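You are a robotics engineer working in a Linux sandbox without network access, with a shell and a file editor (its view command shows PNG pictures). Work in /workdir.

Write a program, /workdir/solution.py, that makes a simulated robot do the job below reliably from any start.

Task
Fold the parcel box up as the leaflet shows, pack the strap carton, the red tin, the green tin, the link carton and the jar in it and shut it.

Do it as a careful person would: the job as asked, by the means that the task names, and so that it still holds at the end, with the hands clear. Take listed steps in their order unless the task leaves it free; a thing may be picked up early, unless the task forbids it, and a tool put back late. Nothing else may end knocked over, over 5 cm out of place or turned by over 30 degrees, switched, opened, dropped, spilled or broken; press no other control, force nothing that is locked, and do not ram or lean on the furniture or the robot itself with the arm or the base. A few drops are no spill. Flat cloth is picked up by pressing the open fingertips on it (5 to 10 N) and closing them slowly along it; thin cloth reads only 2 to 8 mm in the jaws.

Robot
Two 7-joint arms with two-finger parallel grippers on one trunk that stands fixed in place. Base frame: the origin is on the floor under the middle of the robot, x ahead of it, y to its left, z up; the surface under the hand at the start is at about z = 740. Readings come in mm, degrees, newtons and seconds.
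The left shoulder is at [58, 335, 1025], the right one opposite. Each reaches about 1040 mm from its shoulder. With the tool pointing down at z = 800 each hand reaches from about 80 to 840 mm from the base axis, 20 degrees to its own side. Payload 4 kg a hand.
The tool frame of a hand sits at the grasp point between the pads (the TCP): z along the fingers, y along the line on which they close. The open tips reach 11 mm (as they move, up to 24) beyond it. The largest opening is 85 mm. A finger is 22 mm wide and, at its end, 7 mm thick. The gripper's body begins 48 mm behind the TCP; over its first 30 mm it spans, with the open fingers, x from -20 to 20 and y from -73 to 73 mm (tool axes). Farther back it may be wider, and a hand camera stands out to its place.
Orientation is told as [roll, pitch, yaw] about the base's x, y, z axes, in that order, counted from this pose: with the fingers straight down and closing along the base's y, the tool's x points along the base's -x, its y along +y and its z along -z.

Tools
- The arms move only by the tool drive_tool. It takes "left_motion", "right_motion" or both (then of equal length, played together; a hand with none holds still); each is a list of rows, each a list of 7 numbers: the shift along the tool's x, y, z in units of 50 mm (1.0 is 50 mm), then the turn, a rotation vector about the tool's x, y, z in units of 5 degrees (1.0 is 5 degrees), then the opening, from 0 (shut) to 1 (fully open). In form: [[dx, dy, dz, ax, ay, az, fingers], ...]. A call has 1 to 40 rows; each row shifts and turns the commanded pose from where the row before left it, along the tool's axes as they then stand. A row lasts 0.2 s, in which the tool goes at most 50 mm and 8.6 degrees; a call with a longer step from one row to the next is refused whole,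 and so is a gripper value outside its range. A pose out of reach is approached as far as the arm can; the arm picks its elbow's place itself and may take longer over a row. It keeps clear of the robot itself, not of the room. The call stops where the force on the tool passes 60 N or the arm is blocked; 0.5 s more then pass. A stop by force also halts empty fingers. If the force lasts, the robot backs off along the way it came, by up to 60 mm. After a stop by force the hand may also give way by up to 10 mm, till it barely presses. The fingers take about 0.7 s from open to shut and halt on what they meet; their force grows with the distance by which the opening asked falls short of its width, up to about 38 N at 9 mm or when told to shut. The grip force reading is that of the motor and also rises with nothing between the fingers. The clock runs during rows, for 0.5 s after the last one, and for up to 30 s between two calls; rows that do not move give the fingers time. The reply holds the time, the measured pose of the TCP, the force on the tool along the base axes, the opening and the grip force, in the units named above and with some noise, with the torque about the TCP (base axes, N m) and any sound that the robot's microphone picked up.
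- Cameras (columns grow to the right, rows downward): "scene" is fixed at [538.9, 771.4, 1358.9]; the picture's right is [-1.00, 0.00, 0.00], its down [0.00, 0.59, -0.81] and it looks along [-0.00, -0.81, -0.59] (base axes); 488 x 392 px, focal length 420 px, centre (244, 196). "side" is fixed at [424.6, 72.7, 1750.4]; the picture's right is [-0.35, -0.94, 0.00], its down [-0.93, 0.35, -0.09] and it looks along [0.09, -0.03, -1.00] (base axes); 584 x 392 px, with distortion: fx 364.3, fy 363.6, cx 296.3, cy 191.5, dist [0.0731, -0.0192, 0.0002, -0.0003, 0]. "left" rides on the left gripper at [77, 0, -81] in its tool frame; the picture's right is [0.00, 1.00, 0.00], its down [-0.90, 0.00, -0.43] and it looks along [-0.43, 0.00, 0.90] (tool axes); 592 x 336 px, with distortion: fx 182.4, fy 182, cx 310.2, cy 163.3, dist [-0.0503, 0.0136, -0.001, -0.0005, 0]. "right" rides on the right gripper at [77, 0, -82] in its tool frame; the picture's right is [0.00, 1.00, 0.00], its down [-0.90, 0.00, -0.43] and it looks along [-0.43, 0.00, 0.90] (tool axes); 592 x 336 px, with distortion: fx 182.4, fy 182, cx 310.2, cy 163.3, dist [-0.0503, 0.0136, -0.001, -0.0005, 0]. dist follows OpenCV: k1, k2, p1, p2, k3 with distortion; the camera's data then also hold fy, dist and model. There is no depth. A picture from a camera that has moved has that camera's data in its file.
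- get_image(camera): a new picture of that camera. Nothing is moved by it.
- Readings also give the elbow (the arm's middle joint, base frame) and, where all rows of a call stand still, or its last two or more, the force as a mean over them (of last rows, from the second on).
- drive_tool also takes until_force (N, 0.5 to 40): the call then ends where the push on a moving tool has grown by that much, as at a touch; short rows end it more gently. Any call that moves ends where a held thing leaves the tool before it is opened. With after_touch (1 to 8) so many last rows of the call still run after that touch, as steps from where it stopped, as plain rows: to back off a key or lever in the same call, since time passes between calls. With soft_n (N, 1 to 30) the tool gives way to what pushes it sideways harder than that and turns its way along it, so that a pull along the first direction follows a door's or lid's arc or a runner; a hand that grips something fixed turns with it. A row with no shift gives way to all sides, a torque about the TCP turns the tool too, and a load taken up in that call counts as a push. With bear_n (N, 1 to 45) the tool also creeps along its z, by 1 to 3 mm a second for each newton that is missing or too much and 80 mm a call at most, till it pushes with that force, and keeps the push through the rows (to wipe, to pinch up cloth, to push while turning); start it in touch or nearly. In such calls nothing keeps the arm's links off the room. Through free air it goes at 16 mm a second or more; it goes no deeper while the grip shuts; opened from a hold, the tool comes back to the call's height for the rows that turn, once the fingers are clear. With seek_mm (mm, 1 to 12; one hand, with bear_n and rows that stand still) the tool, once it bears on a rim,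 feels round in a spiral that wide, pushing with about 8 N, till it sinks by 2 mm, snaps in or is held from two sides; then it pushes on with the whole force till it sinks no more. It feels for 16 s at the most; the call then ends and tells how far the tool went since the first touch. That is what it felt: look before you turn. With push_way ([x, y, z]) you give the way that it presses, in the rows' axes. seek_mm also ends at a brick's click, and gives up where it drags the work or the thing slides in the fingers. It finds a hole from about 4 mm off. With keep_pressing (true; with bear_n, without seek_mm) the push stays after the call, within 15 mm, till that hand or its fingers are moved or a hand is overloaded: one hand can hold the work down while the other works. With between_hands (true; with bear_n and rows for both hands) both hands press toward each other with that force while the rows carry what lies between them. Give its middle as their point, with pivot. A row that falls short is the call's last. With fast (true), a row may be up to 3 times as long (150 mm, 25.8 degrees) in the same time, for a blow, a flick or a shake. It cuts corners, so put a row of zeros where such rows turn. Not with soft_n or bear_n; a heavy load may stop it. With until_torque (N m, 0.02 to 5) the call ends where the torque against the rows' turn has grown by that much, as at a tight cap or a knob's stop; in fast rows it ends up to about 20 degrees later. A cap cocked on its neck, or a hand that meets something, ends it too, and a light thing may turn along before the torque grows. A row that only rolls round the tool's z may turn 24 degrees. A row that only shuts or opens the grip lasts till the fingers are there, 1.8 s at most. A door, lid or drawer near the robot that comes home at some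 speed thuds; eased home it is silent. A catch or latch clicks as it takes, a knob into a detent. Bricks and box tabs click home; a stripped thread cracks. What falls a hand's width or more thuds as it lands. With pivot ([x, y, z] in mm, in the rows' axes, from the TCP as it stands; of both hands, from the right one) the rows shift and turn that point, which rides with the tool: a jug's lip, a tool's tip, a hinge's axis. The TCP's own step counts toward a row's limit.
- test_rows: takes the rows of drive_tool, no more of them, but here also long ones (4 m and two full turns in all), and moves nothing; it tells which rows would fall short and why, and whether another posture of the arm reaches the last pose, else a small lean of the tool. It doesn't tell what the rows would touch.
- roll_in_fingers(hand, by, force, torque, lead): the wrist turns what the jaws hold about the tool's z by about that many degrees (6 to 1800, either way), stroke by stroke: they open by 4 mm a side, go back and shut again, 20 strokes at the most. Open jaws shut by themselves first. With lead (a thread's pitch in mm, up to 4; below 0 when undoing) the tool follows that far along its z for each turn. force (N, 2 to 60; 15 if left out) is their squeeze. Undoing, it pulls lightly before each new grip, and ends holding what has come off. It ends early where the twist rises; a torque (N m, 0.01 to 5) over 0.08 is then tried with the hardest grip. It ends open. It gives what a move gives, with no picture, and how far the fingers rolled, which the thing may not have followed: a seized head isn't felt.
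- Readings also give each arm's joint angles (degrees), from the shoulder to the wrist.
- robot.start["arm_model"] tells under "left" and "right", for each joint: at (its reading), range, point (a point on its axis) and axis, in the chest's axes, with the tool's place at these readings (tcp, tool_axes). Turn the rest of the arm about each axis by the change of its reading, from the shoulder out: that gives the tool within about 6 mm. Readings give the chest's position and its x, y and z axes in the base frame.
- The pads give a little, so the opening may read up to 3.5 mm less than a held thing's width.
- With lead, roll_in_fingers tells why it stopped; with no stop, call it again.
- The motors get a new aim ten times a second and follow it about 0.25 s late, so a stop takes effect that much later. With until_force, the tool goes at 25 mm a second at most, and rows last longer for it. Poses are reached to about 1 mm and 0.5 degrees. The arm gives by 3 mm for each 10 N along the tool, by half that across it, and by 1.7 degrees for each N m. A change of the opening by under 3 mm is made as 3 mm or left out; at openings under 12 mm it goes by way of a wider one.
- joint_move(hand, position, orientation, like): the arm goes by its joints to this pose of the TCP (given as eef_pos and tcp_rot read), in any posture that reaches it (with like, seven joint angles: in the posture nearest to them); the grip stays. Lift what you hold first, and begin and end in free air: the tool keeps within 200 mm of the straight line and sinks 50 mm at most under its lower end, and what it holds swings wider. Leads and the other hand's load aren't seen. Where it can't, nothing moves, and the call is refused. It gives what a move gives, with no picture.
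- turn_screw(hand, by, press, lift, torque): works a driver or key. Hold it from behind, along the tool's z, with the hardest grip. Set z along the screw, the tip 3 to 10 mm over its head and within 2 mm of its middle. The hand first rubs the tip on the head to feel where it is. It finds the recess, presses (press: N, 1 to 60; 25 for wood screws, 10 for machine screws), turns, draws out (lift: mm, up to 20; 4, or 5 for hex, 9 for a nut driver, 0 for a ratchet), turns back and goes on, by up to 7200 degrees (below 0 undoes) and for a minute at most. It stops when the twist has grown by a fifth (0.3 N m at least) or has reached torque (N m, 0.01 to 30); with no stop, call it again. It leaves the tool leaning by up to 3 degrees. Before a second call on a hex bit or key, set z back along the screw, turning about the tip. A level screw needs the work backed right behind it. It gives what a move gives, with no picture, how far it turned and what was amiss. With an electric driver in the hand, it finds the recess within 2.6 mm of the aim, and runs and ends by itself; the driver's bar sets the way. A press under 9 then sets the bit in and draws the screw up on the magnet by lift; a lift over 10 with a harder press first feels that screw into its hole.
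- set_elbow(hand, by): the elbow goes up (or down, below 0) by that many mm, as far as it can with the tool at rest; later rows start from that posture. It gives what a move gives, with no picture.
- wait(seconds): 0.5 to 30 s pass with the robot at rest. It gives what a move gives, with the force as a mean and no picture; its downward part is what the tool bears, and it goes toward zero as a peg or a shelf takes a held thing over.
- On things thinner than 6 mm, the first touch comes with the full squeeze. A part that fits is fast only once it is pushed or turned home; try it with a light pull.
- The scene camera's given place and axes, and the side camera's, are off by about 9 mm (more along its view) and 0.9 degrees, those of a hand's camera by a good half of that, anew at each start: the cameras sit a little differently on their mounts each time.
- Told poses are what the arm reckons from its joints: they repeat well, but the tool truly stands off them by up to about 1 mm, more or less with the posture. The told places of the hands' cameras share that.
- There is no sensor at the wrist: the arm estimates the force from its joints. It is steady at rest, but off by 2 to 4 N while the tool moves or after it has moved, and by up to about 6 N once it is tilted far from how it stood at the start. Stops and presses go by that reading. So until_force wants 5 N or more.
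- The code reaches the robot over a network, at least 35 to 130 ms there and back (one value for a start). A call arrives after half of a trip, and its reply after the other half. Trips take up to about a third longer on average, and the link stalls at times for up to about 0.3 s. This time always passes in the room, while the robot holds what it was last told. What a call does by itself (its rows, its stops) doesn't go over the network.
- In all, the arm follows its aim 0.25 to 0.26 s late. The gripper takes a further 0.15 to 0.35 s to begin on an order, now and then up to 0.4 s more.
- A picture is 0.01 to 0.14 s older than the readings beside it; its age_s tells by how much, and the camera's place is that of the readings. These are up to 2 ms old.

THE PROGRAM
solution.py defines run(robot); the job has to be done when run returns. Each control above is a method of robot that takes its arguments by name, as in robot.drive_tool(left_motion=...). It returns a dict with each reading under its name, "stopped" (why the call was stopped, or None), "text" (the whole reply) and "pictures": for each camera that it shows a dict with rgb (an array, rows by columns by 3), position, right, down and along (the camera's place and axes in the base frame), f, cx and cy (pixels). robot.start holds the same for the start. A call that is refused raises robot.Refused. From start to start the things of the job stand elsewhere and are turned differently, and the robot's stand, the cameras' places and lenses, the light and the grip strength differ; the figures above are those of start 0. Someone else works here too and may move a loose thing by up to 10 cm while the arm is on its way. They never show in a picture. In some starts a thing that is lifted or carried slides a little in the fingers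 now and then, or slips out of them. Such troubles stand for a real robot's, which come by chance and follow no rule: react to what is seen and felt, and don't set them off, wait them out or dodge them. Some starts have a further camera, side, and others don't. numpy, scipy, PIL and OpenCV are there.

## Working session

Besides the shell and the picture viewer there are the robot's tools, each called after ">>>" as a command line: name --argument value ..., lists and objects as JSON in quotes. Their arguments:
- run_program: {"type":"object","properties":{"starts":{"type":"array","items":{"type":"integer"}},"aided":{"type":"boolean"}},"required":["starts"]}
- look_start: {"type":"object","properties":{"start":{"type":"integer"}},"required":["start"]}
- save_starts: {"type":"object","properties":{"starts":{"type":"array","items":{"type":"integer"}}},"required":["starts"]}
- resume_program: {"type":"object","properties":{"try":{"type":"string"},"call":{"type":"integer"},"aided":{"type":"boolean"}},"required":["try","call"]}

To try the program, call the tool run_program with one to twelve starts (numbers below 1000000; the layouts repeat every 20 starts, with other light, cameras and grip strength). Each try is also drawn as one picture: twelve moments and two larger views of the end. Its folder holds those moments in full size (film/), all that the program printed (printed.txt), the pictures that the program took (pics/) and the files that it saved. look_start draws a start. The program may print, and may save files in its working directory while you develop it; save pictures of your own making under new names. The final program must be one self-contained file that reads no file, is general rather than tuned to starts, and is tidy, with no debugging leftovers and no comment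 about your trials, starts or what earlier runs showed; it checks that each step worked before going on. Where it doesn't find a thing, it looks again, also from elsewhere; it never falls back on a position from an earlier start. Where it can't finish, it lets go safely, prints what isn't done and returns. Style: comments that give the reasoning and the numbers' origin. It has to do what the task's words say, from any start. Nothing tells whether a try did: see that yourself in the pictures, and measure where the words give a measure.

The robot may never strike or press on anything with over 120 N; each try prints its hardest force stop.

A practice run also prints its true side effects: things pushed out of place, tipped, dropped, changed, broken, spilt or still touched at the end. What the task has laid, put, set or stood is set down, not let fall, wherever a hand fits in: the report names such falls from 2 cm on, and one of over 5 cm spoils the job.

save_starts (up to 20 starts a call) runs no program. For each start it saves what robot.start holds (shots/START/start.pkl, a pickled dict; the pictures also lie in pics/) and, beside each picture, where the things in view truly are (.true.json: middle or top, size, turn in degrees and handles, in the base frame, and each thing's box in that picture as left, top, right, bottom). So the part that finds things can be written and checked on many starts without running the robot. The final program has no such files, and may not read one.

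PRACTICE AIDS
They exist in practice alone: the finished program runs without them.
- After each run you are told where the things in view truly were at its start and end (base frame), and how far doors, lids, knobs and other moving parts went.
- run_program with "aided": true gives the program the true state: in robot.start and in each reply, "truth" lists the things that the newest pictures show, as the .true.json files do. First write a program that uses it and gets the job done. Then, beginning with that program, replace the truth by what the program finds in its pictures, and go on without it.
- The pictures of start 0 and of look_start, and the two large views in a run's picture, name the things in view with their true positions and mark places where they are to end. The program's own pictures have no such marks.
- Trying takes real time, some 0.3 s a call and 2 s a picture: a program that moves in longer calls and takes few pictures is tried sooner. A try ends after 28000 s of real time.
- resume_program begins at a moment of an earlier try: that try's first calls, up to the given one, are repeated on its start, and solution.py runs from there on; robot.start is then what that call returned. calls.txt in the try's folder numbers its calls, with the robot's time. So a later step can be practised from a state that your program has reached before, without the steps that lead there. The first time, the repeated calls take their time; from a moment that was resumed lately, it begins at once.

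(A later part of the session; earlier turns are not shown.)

```bash
cd /workdir/w; cat p/a_model.py p/b_vision.py
```

```text
"""Fold the parcel box, pack the five things and shut the lid.

One hand holds the light card down while the other bends a panel with its shut fingertips.
The hand cameras are calibrated on the flat blank; after that a model of the card, fitted to
its outline against the table, tells where the box is and how far each crease stands.
Units: mm, degrees, newtons.
"""
import re

import cv2
import numpy as np
from scipy.ndimage import map_coordinates
from scipy.spatial.transform import Rotation

X, Y, Z = np.eye(3)
HANDS = ("left", "right")
OTHER = {"left": "right", "right": "left"}
SIGN = {"left": 1, "right": -1}          # the sign of y on a hand's own side


class Hitch(Exception):
    """A step did not go as it should."""


def sind(a):
    return np.sin(np.radians(a))


def cosd(a):
    return np.cos(np.radians(a))


def wrap(a):
    return (a + 180.0) % 360.0 - 180.0


def heading(v):
    return float(np.degrees(np.arctan2(v[1], v[0])))


def level(a):
    """The horizontal unit vector of a heading."""
    return np.array([cosd(a), sind(a), 0.0])


def turned(axis, a):
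    return Rotation.from_rotvec(np.radians(a) * np.asarray(axis, float)).as_matrix()


# ---------------------------------------------------------------------------------------------
# The card. Box frame: origin under the middle of the base, x along the long side, y toward the
# lid. The figures are the blank's cutting pattern, as measured in hand camera pictures.
# ---------------------------------------------------------------------------------------------
CARD = 3.0                               # thickness; the creases lie at half of it
WALL = 43.0                              # from crease to edge or crease, for all four walls
SIDE_X, EAR_Y, BASE_Y = 106.5, 65.7, 69.0
WING_X, FLAP_Y, TUCK = 102.0, 240.0, 35.0    # TUCK: the depth of the wings and the flap
LID = FLAP_Y - BASE_Y - WALL
FRONT_EDGE = -159.7


def _pattern():
    """name: (parent, a point of its crease, the way from the crease to its edge, outline)."""
    def whole(half):
        return half + [(-x, y) for x, y in half[::-1]]
    cut = {
        "base": (None, (0, 0), (0, 1), whole([(SIDE_X, -BASE_Y), (SIDE_X, BASE_Y)])),
        "front": ("base", (0, -BASE_Y), (0, -1), whole([(108, -112), (108, -BASE_Y)])),
        "top": ("front", (0, -112), (0, -1), whole([(104, -119), (104, -112)])),
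        "inner": ("top", (0, -119), (0, -1), whole([(100.7, FRONT_EDGE), (103.7, -119)])),
        "back": ("base", (0, BASE_Y), (0, 1), whole([(SIDE_X, BASE_Y), (SIDE_X, 112)])),
        "lid": ("back", (0, 112), (0, 1), whole([(WING_X, 112), (WING_X, FLAP_Y)])),
        "flap": ("lid", (0, FLAP_Y), (0, 1), whole([(96.5, FLAP_Y), (85.5, 275.3)])),
    }
    for s in (-1, 1):
        for name, parent, crease, way, outline in (
            ("side", "base", (SIDE_X, 0), (1, 0), [(SIDE_X, -66), (149.5, -66), (149.5, 66), (SIDE_X, 66)]),
            ("front ear", ("side", s), (0, -EAR_Y), (0, -1),
             [(110, -66), (147.7, -66), (147.7, -100.5), (138, -120.8), (110, -120.8)]),
            ("back ear", ("side", s), (0, EAR_Y), (0, 1),
             [(110, 66), (147.7, 66), (147.7, 97), (137.5, 116.5), (110, 116.5)]),
            ("wing", "lid", (WING_X, 0), (1, 0),
             [(WING_X, 119), (108, 120.2), (113.8, 123.4), (123.3, 132.8), (130.5, 143.5), (137, 158),
              (137, 221), (WING_X, 235)]),
            ("tab", "inner", (0, 0), (0, -1), [(41, FRONT_EDGE), (76, FRONT_EDGE), (76, -162.7), (41, -162.7)]),
        ):
            cut[name, s] = (parent, (s * crease[0], crease[1]), (s * way[0], way[1]),
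                            [(s * x, y) for x, y in outline])
    return cut


PATTERN = _pattern()


def _rim():
    """Points every 5 mm along all outlines: their panel, place and the edge's direction."""
    panel, place, along = [], [], []
    for i, (_, _, _, outline) in enumerate(PATTERN.values()):
        for a, b in zip(np.array(outline, float), np.roll(outline, -1, 0)):
            length = np.linalg.norm(b - a)
            for t in np.arange(3.5, length - 3, 5.0):
                panel.append(i)
                place.append([*(a + (b - a) * t / length), 0])
                along.append([*(b - a) / length, 0])
    return np.array(panel), np.array(place), np.array(along)


RIM_PANEL, RIM_PLACE, RIM_ALONG = _rim()


class Box:
    """Where the card lies, and the angle of each crease (0 is flat, 90 is square)."""

    def __init__(self, origin, yaw, angles=()):
        self.origin, self.yaw, self.angles = np.array(origin, float), float(yaw), dict(angles)

    def but(self, angles=(), shift=(0, 0), turn=0.0):
        return Box(self.origin + [*shift[:2], 0], self.yaw + turn, {**self.angles, **dict(angles)})

    def world(self, point):
        return self.origin + np.asarray(point, float) @ turned(Z, self.yaw).T

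    def local(self, point):
        return (np.asarray(point, float) - self.origin) @ turned(Z, self.yaw)

    def panels(self):
        """For each panel the turn and shift that take its flat place to its true one."""
        placed = {None: (turned(Z, self.yaw), self.origin)}
        for name, (parent, crease, way, _) in PATTERN.items():
            R, t = placed[parent]
            # The three creases of the rolled front spring back about alike, so one angle serves them.
            if angle := self.angles.get("front" if name in ("top", "inner") else name):
                fold = turned((way[1], -way[0], 0), angle)
                pivot = np.array([*crease, CARD / 2])
                R, t = R @ fold, t + R @ (pivot - fold @ pivot)
            placed[name] = (R, t)
        return [placed[name] for name in PATTERN]

    def solids(self):
        """The corners of each panel, on both of its faces."""
        return [np.array([(x, y, z) for x, y in outline for z in (0, CARD)]) @ R.T + t
                for (R, t), (_, _, _, outline) in zip(self.panels(), PATTERN.values())]

    def carry(self, panel, flat, shift=1):
        """Points of the flat blank, each on its panel, in the base frame (directions: shift=0)."""
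        R, t = (np.array(part) for part in zip(*self.panels()))
        return np.einsum("nij,nj->ni", R[panel], flat) + shift * t[panel]


# ---------------------------------------------------------------------------------------------
# Pictures. Everything is compared on the table's plane: a picture is laid onto it, and a model
# is cast onto it from the camera's place like a shadow.
# ---------------------------------------------------------------------------------------------
class Grid:
    """A square of cells on the table; rows run along x and columns along y."""

    def __init__(self, centre, half, cell):
        self.cell, self.size = cell, int(2 * half / cell) + 1
        self.corner = np.array([centre[0] - half, centre[1] - half])
        self.z = centre[2]

    def points(self):
        steps = np.arange(self.size) * self.cell
        x, y = np.meshgrid(self.corner[0] + steps, self.corner[1] + steps, indexing="ij")
        return np.stack([x, y, np.full_like(x, self.z)], -1)

    def place(self, row, column):
        return np.array([*(self.corner + self.cell * np.array([row, column])), self.z])

    def read(self, layer, points, outside=0.0):
        index = (np.asarray(points)[..., :2] - self.corner) / self.cell
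        return map_coordinates(layer, np.moveaxis(index, -1, 0), order=1, cval=outside, output=float)

    def draw(self, shapes):
        """The union of the convex hulls of sets of points."""
        layer = np.zeros((self.size, self.size), np.uint8)
        for shape in shapes:
            corners = np.round((shape[:, 1::-1] - self.corner[::-1]) * 16 / self.cell).astype(np.int32)
            cv2.fillConvexPoly(layer, cv2.convexHull(corners), 1, shift=4)
        return layer


def cast(points, eye, z):
    """Where the rays from the eye through the points meet the plane at height z."""
    rays = points - eye
    return eye + rays * ((z - eye[2]) / np.minimum(rays[..., 2:], -1.0))


def peak(values, low, high):
    """The commonest value between two bounds."""
    counts, edges = np.histogram(values, np.arange(low, high, 0.02))
    return edges[np.argmax(np.convolve(counts, [1, 2, 3, 2, 1], "same"))] + 0.01


class View:
    """A picture and its camera. mount: how a hand's camera truly sits, as a shift and a turn."""

    def __init__(self, picture, table, mount=None, edge=None, gap=0.0):
        self.told = np.array(picture["position"], float)
        self.told_axes = np.array([picture[k] for k in ("right", "down", "along")], float).T
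        self.focal = np.array([picture["f"], picture.get("fy", picture["f"])], float)
        self.centre = np.array([picture["cx"], picture["cy"]], float)
        self.dist = np.array(picture.get("dist", np.zeros(5)), float)
        self.table, self.edge, self.mount = table, edge, np.zeros(6) if mount is None else mount
        # Colours as log ratios: a colour cast then only shifts them, and shade hardly does.
        red, green, blue = np.moveaxis(np.log(cv2.GaussianBlur(
            np.asarray(picture["rgb"], np.float32), (0, 0), 0.6) + 6), -1, 0)
        self.light = (red + green + blue) / 3
        warmth, tint = red - blue, green - (red + blue) / 2
        lit = self.light > np.log(45)
        # The table is the bluest large area, and the card is 0.6 to 1.1 warmer than that.
        bluest = np.percentile(warmth[lit], 2)
        cool = peak(warmth[lit], bluest - 0.05, bluest + 0.2)
        on_table = lit & (np.abs(warmth - cool) < 0.08)
        span = peak(warmth[lit] - cool, 0.52, 1.3) if np.mean(warmth[lit] > cool + 0.52) > 0.03 else 0.68
        self.warmth = (warmth - cool) / span        # table 0, white and grey about 0.4, card 1
        self.tint = (tint - np.median(tint[on_table])) / span
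        self.light -= np.median(self.light[on_table])
        if mount is not None:
            # Each finger, 114 mm from the lens, fills half a wedge at the bottom of a hand's picture.
            down, across = (np.indices(red.shape).T - self.centre[::-1]).T / self.focal[0]
            beyond = np.abs(across) - gap / 2 / 114
            self.warmth[(down > 0.1 + 0.6 * np.maximum(beyond - 0.1, 0)) & ((beyond > -0.04) | (down > 0.6))] = np.nan

    def camera(self, mount=None):
        mount = self.mount if mount is None else mount
        return self.told + self.told_axes @ mount[:3], self.told_axes @ turned(mount[3:], 1.0)

    @property
    def eye(self):
        return self.camera()[0]

    def pixels(self, points):
        eye, axes = self.camera()
        ray = (points - eye) @ axes
        x, y = np.moveaxis(ray[..., :2] / np.maximum(ray[..., 2:], 1e-3), -1, 0)
        k1, k2, p1, p2, k3 = self.dist
        r = np.minimum(x * x + y * y, 5.0)          # the lens formula holds only about the picture
        gain = 1 + r * (k1 + r * (k2 + r * k3))
        bent = np.stack([x * gain + 2 * p1 * x * y + p2 * (r + 2 * x * x),
                         y * gain + p1 * (r + 2 * y * y) + 2 * p2 * x * y], -1)
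        return np.clip(bent * self.focal + self.centre, -1e4, 1e4)

    def colours(self, points):
        """Warmth, tint and light at points of the room; NaN outside the picture."""
        uv = self.pixels(points).astype(np.float32)
        return [cv2.remap(layer.astype(np.float32), uv[..., 0], uv[..., 1], cv2.INTER_LINEAR,
                          borderValue=np.nan) for layer in (self.warmth, self.tint, self.light)]

    def kinds(self, points):
        """Two masks: where card shows, and where bare table does. Dark things are neither."""
        warmth, tint, light = self.colours(points)
        card = (warmth > 0.68) & (warmth < 2.1) & (np.abs(tint) < 0.3) & (light > -1.1)
        if self.edge is not None:                    # the floor has nearly the card's colour
            card &= points[..., 0] > self.edge(points[..., 1])
        bare = (warmth < 0.24) & (np.abs(tint) < 0.14) & (light > -0.8) & (light < 0.6)
        return card, bare

    def evidence(self, grid):
        card, bare = self.kinds(grid.points())
        return card.astype(np.float32) - bare

    def shadow(self, solids, grid):
        eye = self.eye
        return grid.draw([cast(solid, eye, grid.z) for solid in solids])


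def search(views, box, yaws, half):
    """The best place for the box's outline within a square, over a list of turns."""
    area, best = Grid(box.origin, half + 320, 4.0), (-np.inf, box)
    stamp = Grid(box.origin, 320, 4.0)
    seen = [view.evidence(area) for view in views]
    for turn in yaws:
        solids = box.but(turn=turn).solids()
        score = 0
        for view, evidence in zip(views, seen):
            inside = view.shadow(solids, stamp)
            # Card inside the outline counts, and so does bare table in a band around it.
            band = cv2.dilate(inside, np.ones((9, 9), np.uint8))
            score = score + cv2.matchTemplate(evidence, 2.0 * inside.astype(np.float32) - band, cv2.TM_CCORR)
        cell = np.unravel_index(np.argmax(score), score.shape)
        if score[cell] > best[0]:
            best = (score[cell], box.but(shift=np.array(cell) * 4.0 - half, turn=turn))
    return best[1]


def scan(views, box, name, angles):
    """The box with that angle of one crease which explains the pictures best.

    Where they tell nothing, the angle that was expected wins: each degree off it costs half a cell.
    """
    grid = Grid(box.world((0, 55, 0)), 330, 1.5)
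    seen = [view.evidence(grid) for view in views]
    tries = [box.but({name: float(a)}) for a in angles]
    scores = [sum((evidence * view.shadow(solids, grid)).sum() for view, evidence in zip(views, seen))
              for solids in (option.solids() for option in tries)]
    return tries[int(np.argmax(scores - 0.5 * np.abs(angles - box.angles.get(name, 0))))]


def edge_matches(view, box):
    """Pairs the box's outline with the card's edge in a picture.

    Gives the panels and flat places of the outline's points, the outward normals, the rays (in
    the camera's axes) on which the edge was seen, the size of a pixel there, and how many points
    had a clear view but no edge.
    """
    eye, axes = view.camera()
    grid = Grid(box.world((0, 55, 0)), 400, 1.0)
    inside = view.shadow(box.solids(), grid)
    low, high = (cast(box.carry(RIM_PANEL, RIM_PLACE + Z * z), eye, grid.z) for z in (0, CARD))
    along = cast(box.carry(RIM_PANEL, RIM_PLACE + RIM_ALONG), eye, grid.z) - low
    normal = np.cross(along, Z) / np.maximum(np.linalg.norm(along, axis=1, keepdims=True), 1e-6)
    normal *= np.where(grid.read(inside, low + 5 * normal) > grid.read(inside, low - 5 * normal), -1, 1)[:, None]
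    upper = np.sum((high - low) * normal, 1) > 0
    point = np.where(upper[:, None], high, low)
    keep = np.linalg.norm(along, axis=1) > 0.5
    for offset, wanted in ((-8, 1), (-3, 1), (2, 0), (5, 0), (9, 0)):
        keep &= np.abs(grid.read(inside, point + offset * normal) - wanted) < 0.3
    pixel = 1 / np.maximum(np.linalg.norm(view.pixels(point + normal) - view.pixels(point), axis=1), 1e-3)
    index = np.flatnonzero(keep & (pixel < 4))
    if not len(index):
        return None
    offsets = np.linspace(-10, 10, 41)
    across = point[index, None] + offsets[:, None] * normal[index, None]
    card, bare = view.kinds(across)
    warmth = np.nan_to_num(view.colours(across)[0])
    clear = (card | bare).sum(1) > 41 - 8 * pixel[index] - 3
    found = clear & card[:, :4].all(1) & bare[:, -4:].all(1)
    missed = int(np.sum(clear & ((card.sum(1) > 32) | (bare.sum(1) > 32)) & ~found))
    step = np.clip(np.argmax(warmth < 0.5, 1), 1, None)
    before, after = (warmth[np.arange(len(index)), k] for k in (step - 1, step))
    offset = offsets[step - 1] + 0.5 * (before - 0.5) / np.maximum(before - after, 1e-6)
    index, offset = index[found], offset[found]
    rays = (point[index] + offset[:, None] * normal[index] - eye) @ axes
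    flat = RIM_PLACE[index] + Z * CARD * upper[index, None]
    return RIM_PANEL[index], flat, normal[index], rays, pixel[index], missed


def fit(views, box, slack=(), calibrate=False):
    """Fits the box's outline to the card's edges. Gives the box and the share of edge that agrees.

    slack names the creases that may move, each with how far (a standard deviation). With
    calibrate the views' mounts are fitted too, in place.
    """
    slack = dict(slack)
    mounts = list({id(view.mount): view.mount for view in views}.values()) if calibrate else []
    # The mounts are told to about 5 mm and 0.5 degrees.
    spread = np.array([30, 30, 10, *slack.values(), *[5, 5, 5, 0.5, 0.5, 0.5] * len(mounts)], float)
    guess = np.concatenate([np.zeros(3 + len(slack)), *mounts])

    def unpack(v):
        angles = {name: box.angles.get(name, 0) + d for name, d in zip(slack, v[3:])}
        return box.but(angles, v[:2], v[2]), dict(zip(map(id, mounts), v[3 + len(slack):].reshape(-1, 6)))

    def errors(v, pairs):
        model, sits = unpack(v)
        parts = []
        for view, (panel, flat, normal, rays, pixel, _) in pairs:
            eye, axes = view.camera(sits.get(id(view.mount)))
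            gap = cast(eye + rays @ axes.T, eye, view.table) - cast(model.carry(panel, flat), eye, view.table)
            parts.append(np.sum(gap * normal, 1) / pixel)
        return np.concatenate(parts)

    for width in (3.0, 1.5, 0.8, 0.6):              # pixels; errors beyond it count less and less
        pairs = [(view, match) for view in views if (match := edge_matches(view, unpack(guess)[0]))]
        if sum(len(match[0]) for _, match in pairs) < 30:
            return box, 0.0
        for _ in range(2):
            error = errors(guess, pairs)
            slope = np.stack([(errors(guess + 0.01 * d, pairs) - error) / 0.01 for d in np.eye(len(guess))], 1)
            weighted = slope.T / (1 + (error / width) ** 2)
            guess = guess - np.linalg.solve(weighted @ slope + np.diag(spread ** -2), weighted @ error + guess / spread ** 2)
        for mount in mounts:
            mount[:] = unpack(guess)[1][id(mount)]
    error = errors(guess, pairs)
    return unpack(guess)[0], np.sum(np.abs(error) < 1.5) / (len(error) + sum(match[5] for _, match in pairs))
```

```bash
cd /workdir/w; cat p/c_rig.py p/c_things.py
```

```text
# ---------------------------------------------------------------------------------------------
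# The arms.
# ---------------------------------------------------------------------------------------------
DOWN = np.diag([-1.0, 1.0, -1.0])        # the tool's axes at roll, pitch and yaw 0
STROKE = 85.3                            # the jaws' largest opening
CAMERA_OUT, CAMERA_UP = 77.0, 105.0      # the hand camera, from the shut fingertips
WRIST = 309.5                            # from the TCP back to the wrist, by the arm model
NEAREST, FARTHEST = 262.0, 712.0         # shoulder to wrist; the elbow's ends are at 243 and 735


def tip_length(gap):
    """How far the fingertips lie beyond the TCP: they swing on links, from 24 mm shut to 11 open."""
    return 24.1 - 0.535 * (65.9 - np.sqrt(66.6 ** 2 - (9.6 + gap / 2) ** 2))


class Pose:
    """A hand by the middle of its fingertips, the heading of its camera, its lean and its gap.

    lean is a horizontal vector: the way in which the tool's top leans, and by how many degrees.
    """

    def __init__(self, tip, camera, lean=(0, 0, 0), gap=0.0):
        self.tip, self.camera, self.gap = np.array(tip, float), float(camera), float(gap)
        self.lean = np.array([lean[0], lean[1], 0.0])
        self.axes = turned(np.cross(Z, self.lean), 1.0) @ turned(Z, camera + 180) @ DOWN
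        self.tcp = self.tip - self.axes[:, 2] * tip_length(self.gap)

    @classmethod
    def of(cls, tcp, axes, gap):
        up = -axes[:, 2]
        lean = level(heading(up)) * np.degrees(np.arccos(np.clip(up[2], -1, 1)))
        camera = heading(turned(np.cross(Z, lean), -1.0) @ axes[:, 0])
        return cls(tcp - up * tip_length(gap), camera, lean, gap)

    def but(self, shift=(0, 0, 0), z=None, **changes):
        tip = self.tip + shift
        if z is not None:
            tip[2] = z
        return Pose(**{"tip": tip, "camera": self.camera, "lean": self.lean, "gap": self.gap, **changes})

    def opened(self, gap):
        """The same place of the hand, with another gap."""
        return Pose.of(self.tcp, self.axes, gap)

    @property
    def wrist(self):
        return self.tcp - self.axes[:, 2] * WRIST


class Rig:
    """Turns way points into rows. It keeps the commanded poses, since rows count from those."""

    def __init__(self, robot):
        self.robot, self.last, self.clicks = robot, robot.start, 0
        chest, axes = np.array(self.last["chest position"]), np.array(self.last["chest axes"])
        self.shoulder = {h: chest + np.array(self.last["arm_model"][h]["point"][1]) @ axes for h in HANDS}
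        self.aim = {h: self.pose(h, min(self.gap(h), STROKE)) for h in HANDS}

    def gap(self, hand):
        return max(float(self.last[hand + "_finger_gap"]), 0.0)

    def pose(self, hand, gap=None):
        """The measured pose, with the tips where they are at the given gap (else the one asked)."""
        axes = Rotation.from_euler("xyz", self.last[hand + "_tcp_rot"], degrees=True).as_matrix() @ DOWN
        return Pose.of(np.array(self.last[hand + "_eef_pos"], float), axes, self.aim[hand].gap if gap is None else gap)

    def lag(self, hand):
        """How far the hand stands off its commanded pose: a finer sense of touch than the force."""
        return self.pose(hand).tip - self.aim[hand].tip

    def force(self, hand):
        return np.array(self.last.get(hand + "_mean force", self.last[hand + "_ft_force"]), float)

    def span(self, hand, pose):
        return float(np.linalg.norm(pose.wrist - self.shoulder[hand]))

    def in_reach(self, hand, pose):
        """The pose, moved level toward the shoulder or away from it if the elbow's range asks for that."""
        outward = level(heading(pose.wrist - self.shoulder[hand]))
        for _ in range(150):
            span = self.span(hand, pose)
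            if NEAREST <= span <= FARTHEST:
                break
            pose = pose.but(np.sign(NEAREST - span) * 3 * outward)
        return pose

    def drift(self, hand):
        """How far the elbow is beside the line from shoulder to wrist, and the first joint turned off it.

        Left alone, both grow with the hand's turns, till the elbow meets a wall or the joint its end.
        """
        arm = heading(self.aim[hand].wrist - self.shoulder[hand])
        aside = (np.array(self.last[hand + "_elbow"]) - self.shoulder[hand]) @ level(arm + 90)
        return abs(aside), abs(self.last[hand + "_joint angles"][0] + SIGN[hand] * arm)

    def set_posture(self, hand):
        """Undoes the drift by a move of the joints. The tool may swing out, so it needs room."""
        pose, (aside, twist) = self.aim[hand], self.drift(hand)
        arm = heading(pose.wrist - self.shoulder[hand])
        if aside > 60 or twist > 45:
            self.last = self.robot.joint_move(
                hand=hand, position=pose.tcp.tolist(),
                orientation=Rotation.from_matrix(pose.axes @ DOWN).as_euler("xyz", degrees=True).tolist(),
                like=[-SIGN[hand] * arm, 15, 0, 105, 0, 60, -SIGN[hand] * wrap(pose.camera - arm)])
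            self.aim[hand] = self.pose(hand)

    def wait(self, seconds):
        self.last = self.robot.wait(seconds=seconds)

    def move(self, hand, *way, step=40.0, still=0, laden=False, **options):
        """Takes a hand through way points, in rows of at most step mm and 8 degrees.

        A stop or a pose out of reach raises Hitch, except for a stop that the options ask for.
        """
        rows, ends, now = [], [], self.aim[hand]
        for goal in way:
            turn = Rotation.from_matrix(now.axes.T @ goal.axes).as_rotvec(degrees=True)
            count = int(max(np.linalg.norm(goal.tcp - now.tcp) / step, np.linalg.norm(turn) / 8)) + 1
            for k in range(count):
                shift = (goal.tcp - now.tcp) @ now.axes @ turned(turn, k / count) / count
                rows.append([*map(float, shift / 50), *map(float, turn / count / 5),
                             float(np.clip(goal.gap / STROKE, 0, 1))])
            ends.append(len(rows))
            now = goal
        rows += [[0.0] * 6 + rows[-1][6:]] * still
        other = OTHER[hand]
        for first in range(0, len(rows), 40):
            part, holding, push = rows[first:first + 40], self.aim[other], np.linalg.norm(self.force(other))
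            self.last = self.robot.drive_tool(**{hand + "_motion": part}, **options)
            text = self.last["text"]
            self.clicks += text.count("click")
            stop = self.last["stopped"] or ("out of reach" in text and "a pose is out of reach")
            if not stop:
                continue
            # The robot then counts on from where the hand is. Where it does so for the other too,
            # that one no longer presses.
            row = min(int(found[1]), len(part)) if (found := re.search(r"stopped in row (\d+)", text)) else len(part)
            self.aim[hand] = self.pose(hand, part[row - 1][6] * STROKE)
            if other + " hand" in stop or push > max(12, 2 * np.linalg.norm(self.last[other + "_ft_force"])):
                self.aim[other] = self.pose(other)
            if "until_force" in options and "as much as was asked" in stop:
                return
            if laden or "left the tool" not in stop:
                raise Hitch(stop)
            # Card that had touched both fingers was taken for a load; both hands just go on.
            if self.aim[other] is not holding:
                self.move(other, holding, step=4, still=1)
            rest = [goal for goal, end in zip(way, ends) if end >= first + row] or way[-1:]
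            return self.move(hand, *rest, step=step, still=still, **options)
        self.aim[hand] = now

    def fly(self, hand, goal, height, **options):
        """Takes a hand up to a height, over, and down to a goal.

        The wrist's roll ends where the camera would face the arm's own elbow, so the hand turns
        the way round that doesn't pass there.
        """
        if self.drift(hand)[0] > 80:
            self.last = self.robot.set_elbow(hand=hand, by=300)      # at its highest it is over that line
        start = self.aim[hand]
        roll = -SIGN[hand] * self.last[hand + "_joint angles"][6]
        arm = [heading(pose.wrist - self.shoulder[hand]) - 8 * SIGN[hand] for pose in (start, goal)]
        first = arm[0] + roll + wrap(start.camera - arm[0] - roll)
        last = arm[1] + wrap(goal.camera - arm[1])
        a, b = (pose.but(z=max(pose.tip[2], height)) for pose in (start, goal))
        count = int(max(abs(last - first) / 60, np.linalg.norm(b.tip - a.tip) / 120)) + 1
        way = [Pose(a.tip + (b.tip - a.tip) * t, first + (last - first) * t, a.lean + (b.lean - a.lean) * t,
                    b.gap if t else a.gap) for t in np.linspace(0, 1, count + 1)]
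        self.move(hand, *[self.in_reach(hand, pose) for pose in way], goal, **options)


# ---------------------------------------------------------------------------------------------
# The things to pack.
# ---------------------------------------------------------------------------------------------
BITE = 14.0                              # the fingertips go this far down from a thing's top


class Thing:
    """A thing that stands on the table: a block, or a can if it is as long as wide.

    zones paint its top, from the rim inward: between which distances from the outline it has
    which warmth, tint and light. limit lies midway between its own misfit in poor light and that of
    what looks most like it. place is where it goes in the box, and turn its long side's heading.
    """

    def __init__(self, name, size, zones, limit, place, turn):
        self.name, self.zones, self.limit, self.place, self.turn = name, zones, limit, place, turn
        self.length, self.width, self.height = size
        self.round = self.length == self.width

    def inset(self, points, yaw):
        """How far points, counted from its middle, lie inside its outline."""
        x, y, _ = np.abs(np.moveaxis(points @ turned(Z, yaw), -1, 0))
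        return self.width / 2 - np.hypot(x, y) if self.round else np.minimum(self.length / 2 - x, self.width / 2 - y)

    def solid(self, foot, yaw):
        outline = ([level(a) / 2 for a in range(0, 360, 10)] if self.round else
                   [(x, y, 0) for x in (-0.5, 0.5) for y in (-0.5, 0.5)])
        outline = foot + (np.array(outline) * [self.length, self.width, 0]) @ turned(Z, yaw).T
        return np.concatenate([outline, outline + Z * self.height])

    def grip(self, foot, camera, pitch, margin):
        """The fingers around it, with a margin to each side, pitched about the line on which they close."""
        return Pose(foot + Z * (self.height - BITE), camera, pitch * level(camera), self.width + 2 * margin)

    def shading(self, light, stamp, rim, middle):
        """The misfit of the contrast between its middle and its rim, which holds in shade too."""
        return 2 * (cv2.filter2D(light, -1, middle - rim) - self.zones[1][2][2] + self.zones[0][2][2]) ** 2

    def spot(self, view, centre, half, alone=True):
        """The likeliest place for it in a square around a foot point: (misfit, foot, yaw).

        A misfit under 1 is a match. If it stands alone, bare table must show around it.
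        """
        grid, stamp = Grid(centre + Z * self.height, half + 70, 2.0), Grid((0, 0, 0), 70, 2.0).points()
        points = grid.points()
        colours = np.nan_to_num(np.stack(view.colours(points), -1), nan=-9)
        # Strong colours vary more with blur, and light with the hand's shadow and with glare.
        errors = [np.minimum(np.sum(((colours - (warmth, tint, light)) / (
            0.14 + 0.35 * abs(warmth), 0.1 + 0.5 * abs(tint), 1.3)) ** 2, -1), 3).astype(np.float32)
            for _, _, (warmth, tint, light) in self.zones]
        bare = view.kinds(points)[1].astype(np.float32)
        # Nearly level rays show walls, not tops.
        slant = np.linalg.norm((points - view.eye)[..., :2], axis=-1) / (view.eye[2] - grid.z)
        best = (np.inf, centre, 0.0)
        for yaw in [0] if self.round else range(0, 180, 6):
            inset = self.inset(stamp, yaw)
            rim, middle, around = (zone / zone.sum() for low, high, *_ in (*self.zones, (-14, -5))
                                   for zone in [((inset >= low) & (inset <= high)).astype(np.float32)])
            misfit = (0.5 * cv2.filter2D(errors[0], -1, rim) + 0.5 * cv2.filter2D(errors[1], -1, middle)
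                      + self.shading(colours[..., 2], stamp, rim, middle) + np.maximum(slant - 0.8, 0) ** 2
                      + alone * 2 * (1 - cv2.filter2D(bare, -1, around)) ** 2)[35:-35, 35:-35] / self.limit
            row, column = np.unravel_index(np.argmin(misfit), misfit.shape)
            if misfit[row, column] < best[0]:
                best = (float(misfit[row, column]), grid.place(row + 35, column + 35) - Z * self.height, float(yaw))
        return best

    def measure(self, view, foot, yaw):
        """Its foot point and yaw more exactly, by its whole outline in the colour of its rim."""
        rim = np.array(self.zones[0][2][:2]) * 0.8
        for reach, turns in ((12, np.arange(-20, 21, 4)), (3, np.arange(-4, 4.1, 0.5))):
            area, stamp = Grid(foot, 80 + reach, 0.5), Grid(foot, 80, 0.5)
            share = np.stack(view.colours(area.points())[:2], -1) @ rim / (rim @ rim)
            evidence = np.nan_to_num(np.clip(2 * share - 1, -1, 1)).astype(np.float32)
            turns = [0] if self.round else turns
            scores = []
            for turn in turns:
                inside = view.shadow([self.solid(foot, yaw + turn)], stamp)
                scores.append(cv2.matchTemplate(evidence, inside.astype(np.float32), cv2.TM_CCORR))
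            # Blur makes the peak flat, so its middle is taken.
            scores = np.array(scores)
            weight = np.maximum(scores - scores.max() + 60, 0)
            turn, row, column = np.indices(scores.shape).reshape(3, -1) @ weight.ravel() / weight.sum()
            foot = foot + np.array([0.5 * row - reach, 0.5 * column - reach, 0])
            yaw += np.interp(turn, range(len(turns)), turns)
        return foot, yaw


class Jar(Thing):
    """It is hardly more coloured than a stain on the table, but has a white ring all round its dark label."""

    def shading(self, light, stamp, rim, middle):
        inset, angle = self.inset(stamp, 0), np.degrees(np.arctan2(stamp[..., 1], stamp[..., 0]))
        contrasts = []
        for toward in range(0, 360, 60):
            ring, label = ((np.abs(wrap(angle - toward)) <= 30) & (inset >= low) & (inset <= high)
                           for low, high in ((-0.5, 2.7), (3.5, 7.5)))
            contrasts.append(cv2.filter2D(light, -1, (ring / ring.sum() - label / label.sum()).astype(np.float32)))
        return 1.2 * np.exp(-10 * np.maximum(np.min(contrasts, 0), -0.1))


# Sizes and colours are measured in close pictures. The places leave 5 mm beside each thing for
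# opening the fingers, which are 14 mm thick, and keep clear of where the wings and the flap go in.
THINGS = (
    Thing("strap carton", (100, 28, 19), [(1, 8, (0.44, 0, -0.65)), (11, 14, (0.76, 0.07, -0.25))], 0.9, (-40, -23), 0),
    Thing("red tin", (51, 51, 24), [(1, 4, (1.7, -0.62, -0.8)), (14, 26, (0.46, 0.03, 0.3))], 1.4, (-50, 25), 90),
    Thing("green tin", (51, 51, 24), [(1, 4, (-0.17, 0.66, -0.5)), (13, 26, (0.32, -0.02, -0.3))], 1.3, (50, 25), 90),
    Thing("link carton", (42, 28, 19), [(1, 4, (1.65, 0.44, 0.05)), (5, 14, (1.9, 0.52, 0))], 0.9, (52, -26), 90),
    Jar("jar", (33, 33, 28), [(0, 3, (0.3, 0.01, 0.15)), (5, 17, (0.18, 0.04, -0.3))], 0.9, (0, 33), 0),
)
```

```bash
cd /workdir/w; cat p/d_job.py
```

```text
# ---------------------------------------------------------------------------------------------
# Finding the box.
# ---------------------------------------------------------------------------------------------
TABLE = 740.0                            # as the task tells it; a touch checks it
LOW = 40.0                               # fingertips under this height may meet one of the things
TRIES = 5
SIDES = (-1, 1)


def across(y):
    """A wall shows against the table only from across the box, so there is an outlook on each side."""
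    return [(-70, y, 0), (70, y, 0)]


class Frame:
    """The box's axes as one hand sees them: x is mirrored, if need be, to point to that hand's side."""

    def __init__(self, box, side):
        self.box, self.side = box, side
        self.hand = "left" if side * sind(box.yaw) > 0 else "right"
        self.other = OTHER[self.hand]
        self.ahead = 90 if sind(box.yaw) < 0 else 270      # the heading that leads away from the robot

    @classmethod
    def of(cls, box, hand):
        return cls(box, 1 if SIGN[hand] * sind(box.yaw) > 0 else -1)

    def way(self, angle):
        """The heading in the base frame of a heading in this one."""
        return self.box.yaw + (angle if self.side > 0 else 180 - angle)

    def point(self, x, y, z=0.0):
        return self.box.world((self.side * x, y, z))

    def local(self, point):
        return self.box.local(point) * [self.side, 1, 1]

    def pose(self, x, y, z, camera, *leans, gap=0.0):
        """leans: pairs of degrees and the heading toward which the tool's top leans."""
        lean = sum((tilt * level(self.way(toward)) for tilt, toward in leans), np.zeros(3))
        return Pose(self.point(x, y, z), self.way(camera), lean, gap)


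class Room:
    """The table's near edge, and how far each place on the table is from anything but the box."""

    def __init__(self, views, box):
        self.grid = Grid((560, 0, box.origin[2]), 560, 4.0)
        points = self.grid.points()
        bare, own = np.zeros((2, self.grid.size, self.grid.size), bool)
        for view in views:
            card, table = view.kinds(points)
            bare |= table
            own |= cv2.dilate(view.shadow(box.solids(), self.grid) & card, np.ones((3, 3), np.uint8)) > 0
        own |= self.grid.draw(box.solids()) > 0
        # The near edge: the line that meets the first bare cells of most columns, and has none before it.
        solid = cv2.morphologyEx(bare.astype(np.uint8), cv2.MORPH_OPEN, np.ones((5, 5), np.uint8))
        columns = np.flatnonzero(solid.any(0))
        x, y = points[solid.argmax(0)[columns], columns, :2].T
        lines = np.array([(slope, ahead) for slope in np.linspace(-0.2, 0.2, 41) for ahead in range(100, 500, 2)])
        beyond = x - lines[:, :1] * y - lines[:, 1:]
        self.edge = np.poly1d(lines[np.argmax(np.sum(np.maximum(1 - np.abs(beyond) / 8, 0) - (beyond < -8), 1))])
        taken = ~bare & ~own & (self.inside(points) > 8)
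        # Specks under 12 mm are noise. What is over 75 mm across may be tall: a leaflet, or a wall.
        self.to_any, self.to_tall = (self.grid.cell * cv2.distanceTransform(1 - cv2.morphologyEx(
            taken.astype(np.uint8), cv2.MORPH_OPEN, np.ones((cells, cells), np.uint8)), cv2.DIST_L2, 5)
            for cells in (3, 19))

    def inside(self, points):
        """How far points lie beyond the near edge."""
        return points[..., 0] - self.edge(points[..., 1])

    def clearance(self, points, tall=False):
        return self.grid.read(self.to_tall if tall else self.to_any, np.atleast_2d(points))


class Eyes:
    """Moves the hands through free air, takes pictures with them and keeps track of the box."""

    def __init__(self, rig):
        self.rig, self.table = rig, TABLE
        self.mounts = {h: np.zeros(6) for h in HANDS}
        self.box = self.room = None
        self.doubts = {}                             # creases under work, with the range they may be in
        self.outlooks = across(20)                   # from where those creases show: x, y and camera heading
        self.ceiling = 110.0                         # fingertips at this height clear the whole box

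    def nearer_hand(self, y=0.0):
        """The hand on whose side of the robot a point of the box's middle line lies."""
        return "left" if self.box.world((0, y, 0))[1] > 0 else "right"

    def travel(self, hand, goal, height=None):
        """Through free air to a pose. The arm's error there is taken out for the moves that follow."""
        self.rig.fly(hand, goal.but(z=max(goal.tip[2], self.table + LOW)), self.table + (height or self.ceiling), still=1)
        if goal.tip[2] < self.table + LOW:
            self.descend(hand, goal)
        error = np.linalg.norm(self.rig.lag(hand))
        if error > 3 and np.linalg.norm(self.rig.force(hand)) > 10:
            raise Hitch("something is in the hand's way")
        if error > 1.2:
            self.rig.aim[hand] = self.rig.pose(hand)
            self.rig.move(hand, goal)

    def descend(self, hand, goal, force=15):
        """Down to where a loose thing may have been put meanwhile, and so by touch."""
        self.rig.move(hand, goal, step=8, still=1, until_force=force)
        if self.rig.last["stopped"]:
            raise Hitch("a finger came down on something")

    def lift(self, hand):
        """Lets go of any card and takes the hand off the work along its fingers, so that it drags nothing."""
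        if self.rig.aim[hand].tip[2] < self.table + self.ceiling - 1:
            here = self.rig.pose(hand)
            if self.rig.gap(hand) > here.gap + 1.5:
                here = here.but(gap=min(self.rig.gap(hand) + 22, STROKE))
                self.rig.move(hand, here, still=4)
            self.rig.move(hand, here.but(-15 * here.axes[:, 2]), step=8)

    def withdraw(self, hand):
        """Parks a hand at its own side, out of the other's way and view."""
        goal = Pose((380, 440 * SIGN[hand], self.table + 220), 0)
        if np.linalg.norm(self.rig.aim[hand].tip - goal.tip) > 20:
            self.lift(hand)
            self.rig.fly(hand, goal, self.table + self.ceiling)
            self.rig.set_posture(hand)

    def picture(self, hand):
        picture = self.rig.robot.get_image(camera=hand)["pictures"][hand]
        return View(picture, self.table, self.mounts[hand], self.room and self.room.edge, self.rig.gap(hand))

    def look(self, hand, spot, camera=0.0, height=320.0):
        """A picture from about above a spot, or from as near to that as the arm gets."""
        # The camera looks 25 degrees toward the fingers, so it stands back a little.
        pose = Pose(np.array([*spot[:2], self.table + height - CAMERA_UP])
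                    + level(camera) * (0.22 * height - CAMERA_OUT), camera)
        self.rig.fly(hand, self.rig.in_reach(hand, pose), self.table + self.ceiling, still=3)
        return self.picture(hand)                    # the still rows: a picture may be 0.14 s old

    def survey(self):
        """Finds the flat blank, feels for the table and calibrates both hand cameras."""
        views = [View(picture, TABLE) for picture in self.rig.last["pictures"].values()]
        for hand in HANDS:
            self.rig.set_posture(hand)
        for attempt in range(TRIES):
            self.box = search(views, Box((520, 0, self.table), 0), np.arange(0, 360, 5), 300)
            near = self.nearer_hand()
            self.withdraw(OTHER[near])
            if not attempt:
                self.feel_table(near)
            views = []
            for hand in (near, OTHER[near]):
                self.mounts[hand][:] = 0
                self.withdraw(OTHER[hand])
                # Views from all round and from two heights tell the mount from the blank's place.
                for camera, height in ((0, 330), (-100, 250), (-170, 330), (80, 280)):
                    views.append(self.look(hand, self.box.world((0, 55, 0)), camera * SIGN[hand], height))
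            self.box, share = fit(views, search(views, self.box, np.arange(-6, 7, 2), 40), calibrate=True)
            if share > 0.9:
                self.room = Room(views, self.box)
                return
            views = views[-4:]
        raise Hitch("the blank was not found")

    def map_room(self):
        """Looks to both sides of the box for what stands there now."""
        views = []
        for hand in HANDS:
            self.withdraw(OTHER[hand])
            views += [self.look(hand, self.box.world((0, 50, 0)) + Y * SIGN[hand] * out, camera * SIGN[hand], 380)
                      for out, camera in ((150, -90), (40, 0))]
        self.room = Room(views, self.box)

    def feel_table(self, hand):
        above = Pose(self.box.world((0, 0, 30)), 0)
        self.travel(hand, above)
        self.rig.move(hand, above.but(-Z * 55), step=5, until_force=12)
        felt = self.rig.pose(hand).tip[2] - CARD
        self.rig.move(hand, above, step=10, still=3)
        self.rig.aim[hand] = self.rig.pose(hand)     # the stop left the commanded pose a little off
        if abs(felt - TABLE) > 2.5:                  # the arm's own error is over 1 mm
            self.table = self.box.origin[2] = felt

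    def read(self, views):
        """Fits the box to pictures: where it was, else near there, else wherever it may have been pushed."""
        best = (self.box, 0.0)
        for reach, turns in ((0, ()), (20, range(-6, 7, 3)), (140, range(-40, 41, 5))):
            box = search(views, self.box, turns, reach)
            for _ in range(2):
                for name, (low, high) in self.doubts.items():
                    box = scan(views, box, name, np.arange(low, high + 1, 3))
                slack = {name: 4.0 if name in self.doubts else 1.5 for name, angle in box.angles.items() if angle}
                box, share = fit(views, box, slack)
            best = max(best, (box, share), key=lambda found: found[1])
            if best[1] > 0.93:
                break
        return best

    def locate(self):
        """Brings the box's place and angles up to date, looking again from elsewhere if need be."""
        hand = self.nearer_hand()
        self.lift(hand)
        self.withdraw(OTHER[hand])
        views = []
        for turn, higher in ((0, 190), (-60, 230), (50, 260)):
            views += [self.look(hand, Frame.of(self.box, hand).point(x, y), (camera + turn) * SIGN[hand],
                                self.ceiling + higher)
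                      for x, y, camera in self.outlooks]
            box, share = self.read(views)
            if share > 0.8:
                break
        if share < 0.55:
            raise Hitch("the box was not found")
        self.box = box
```

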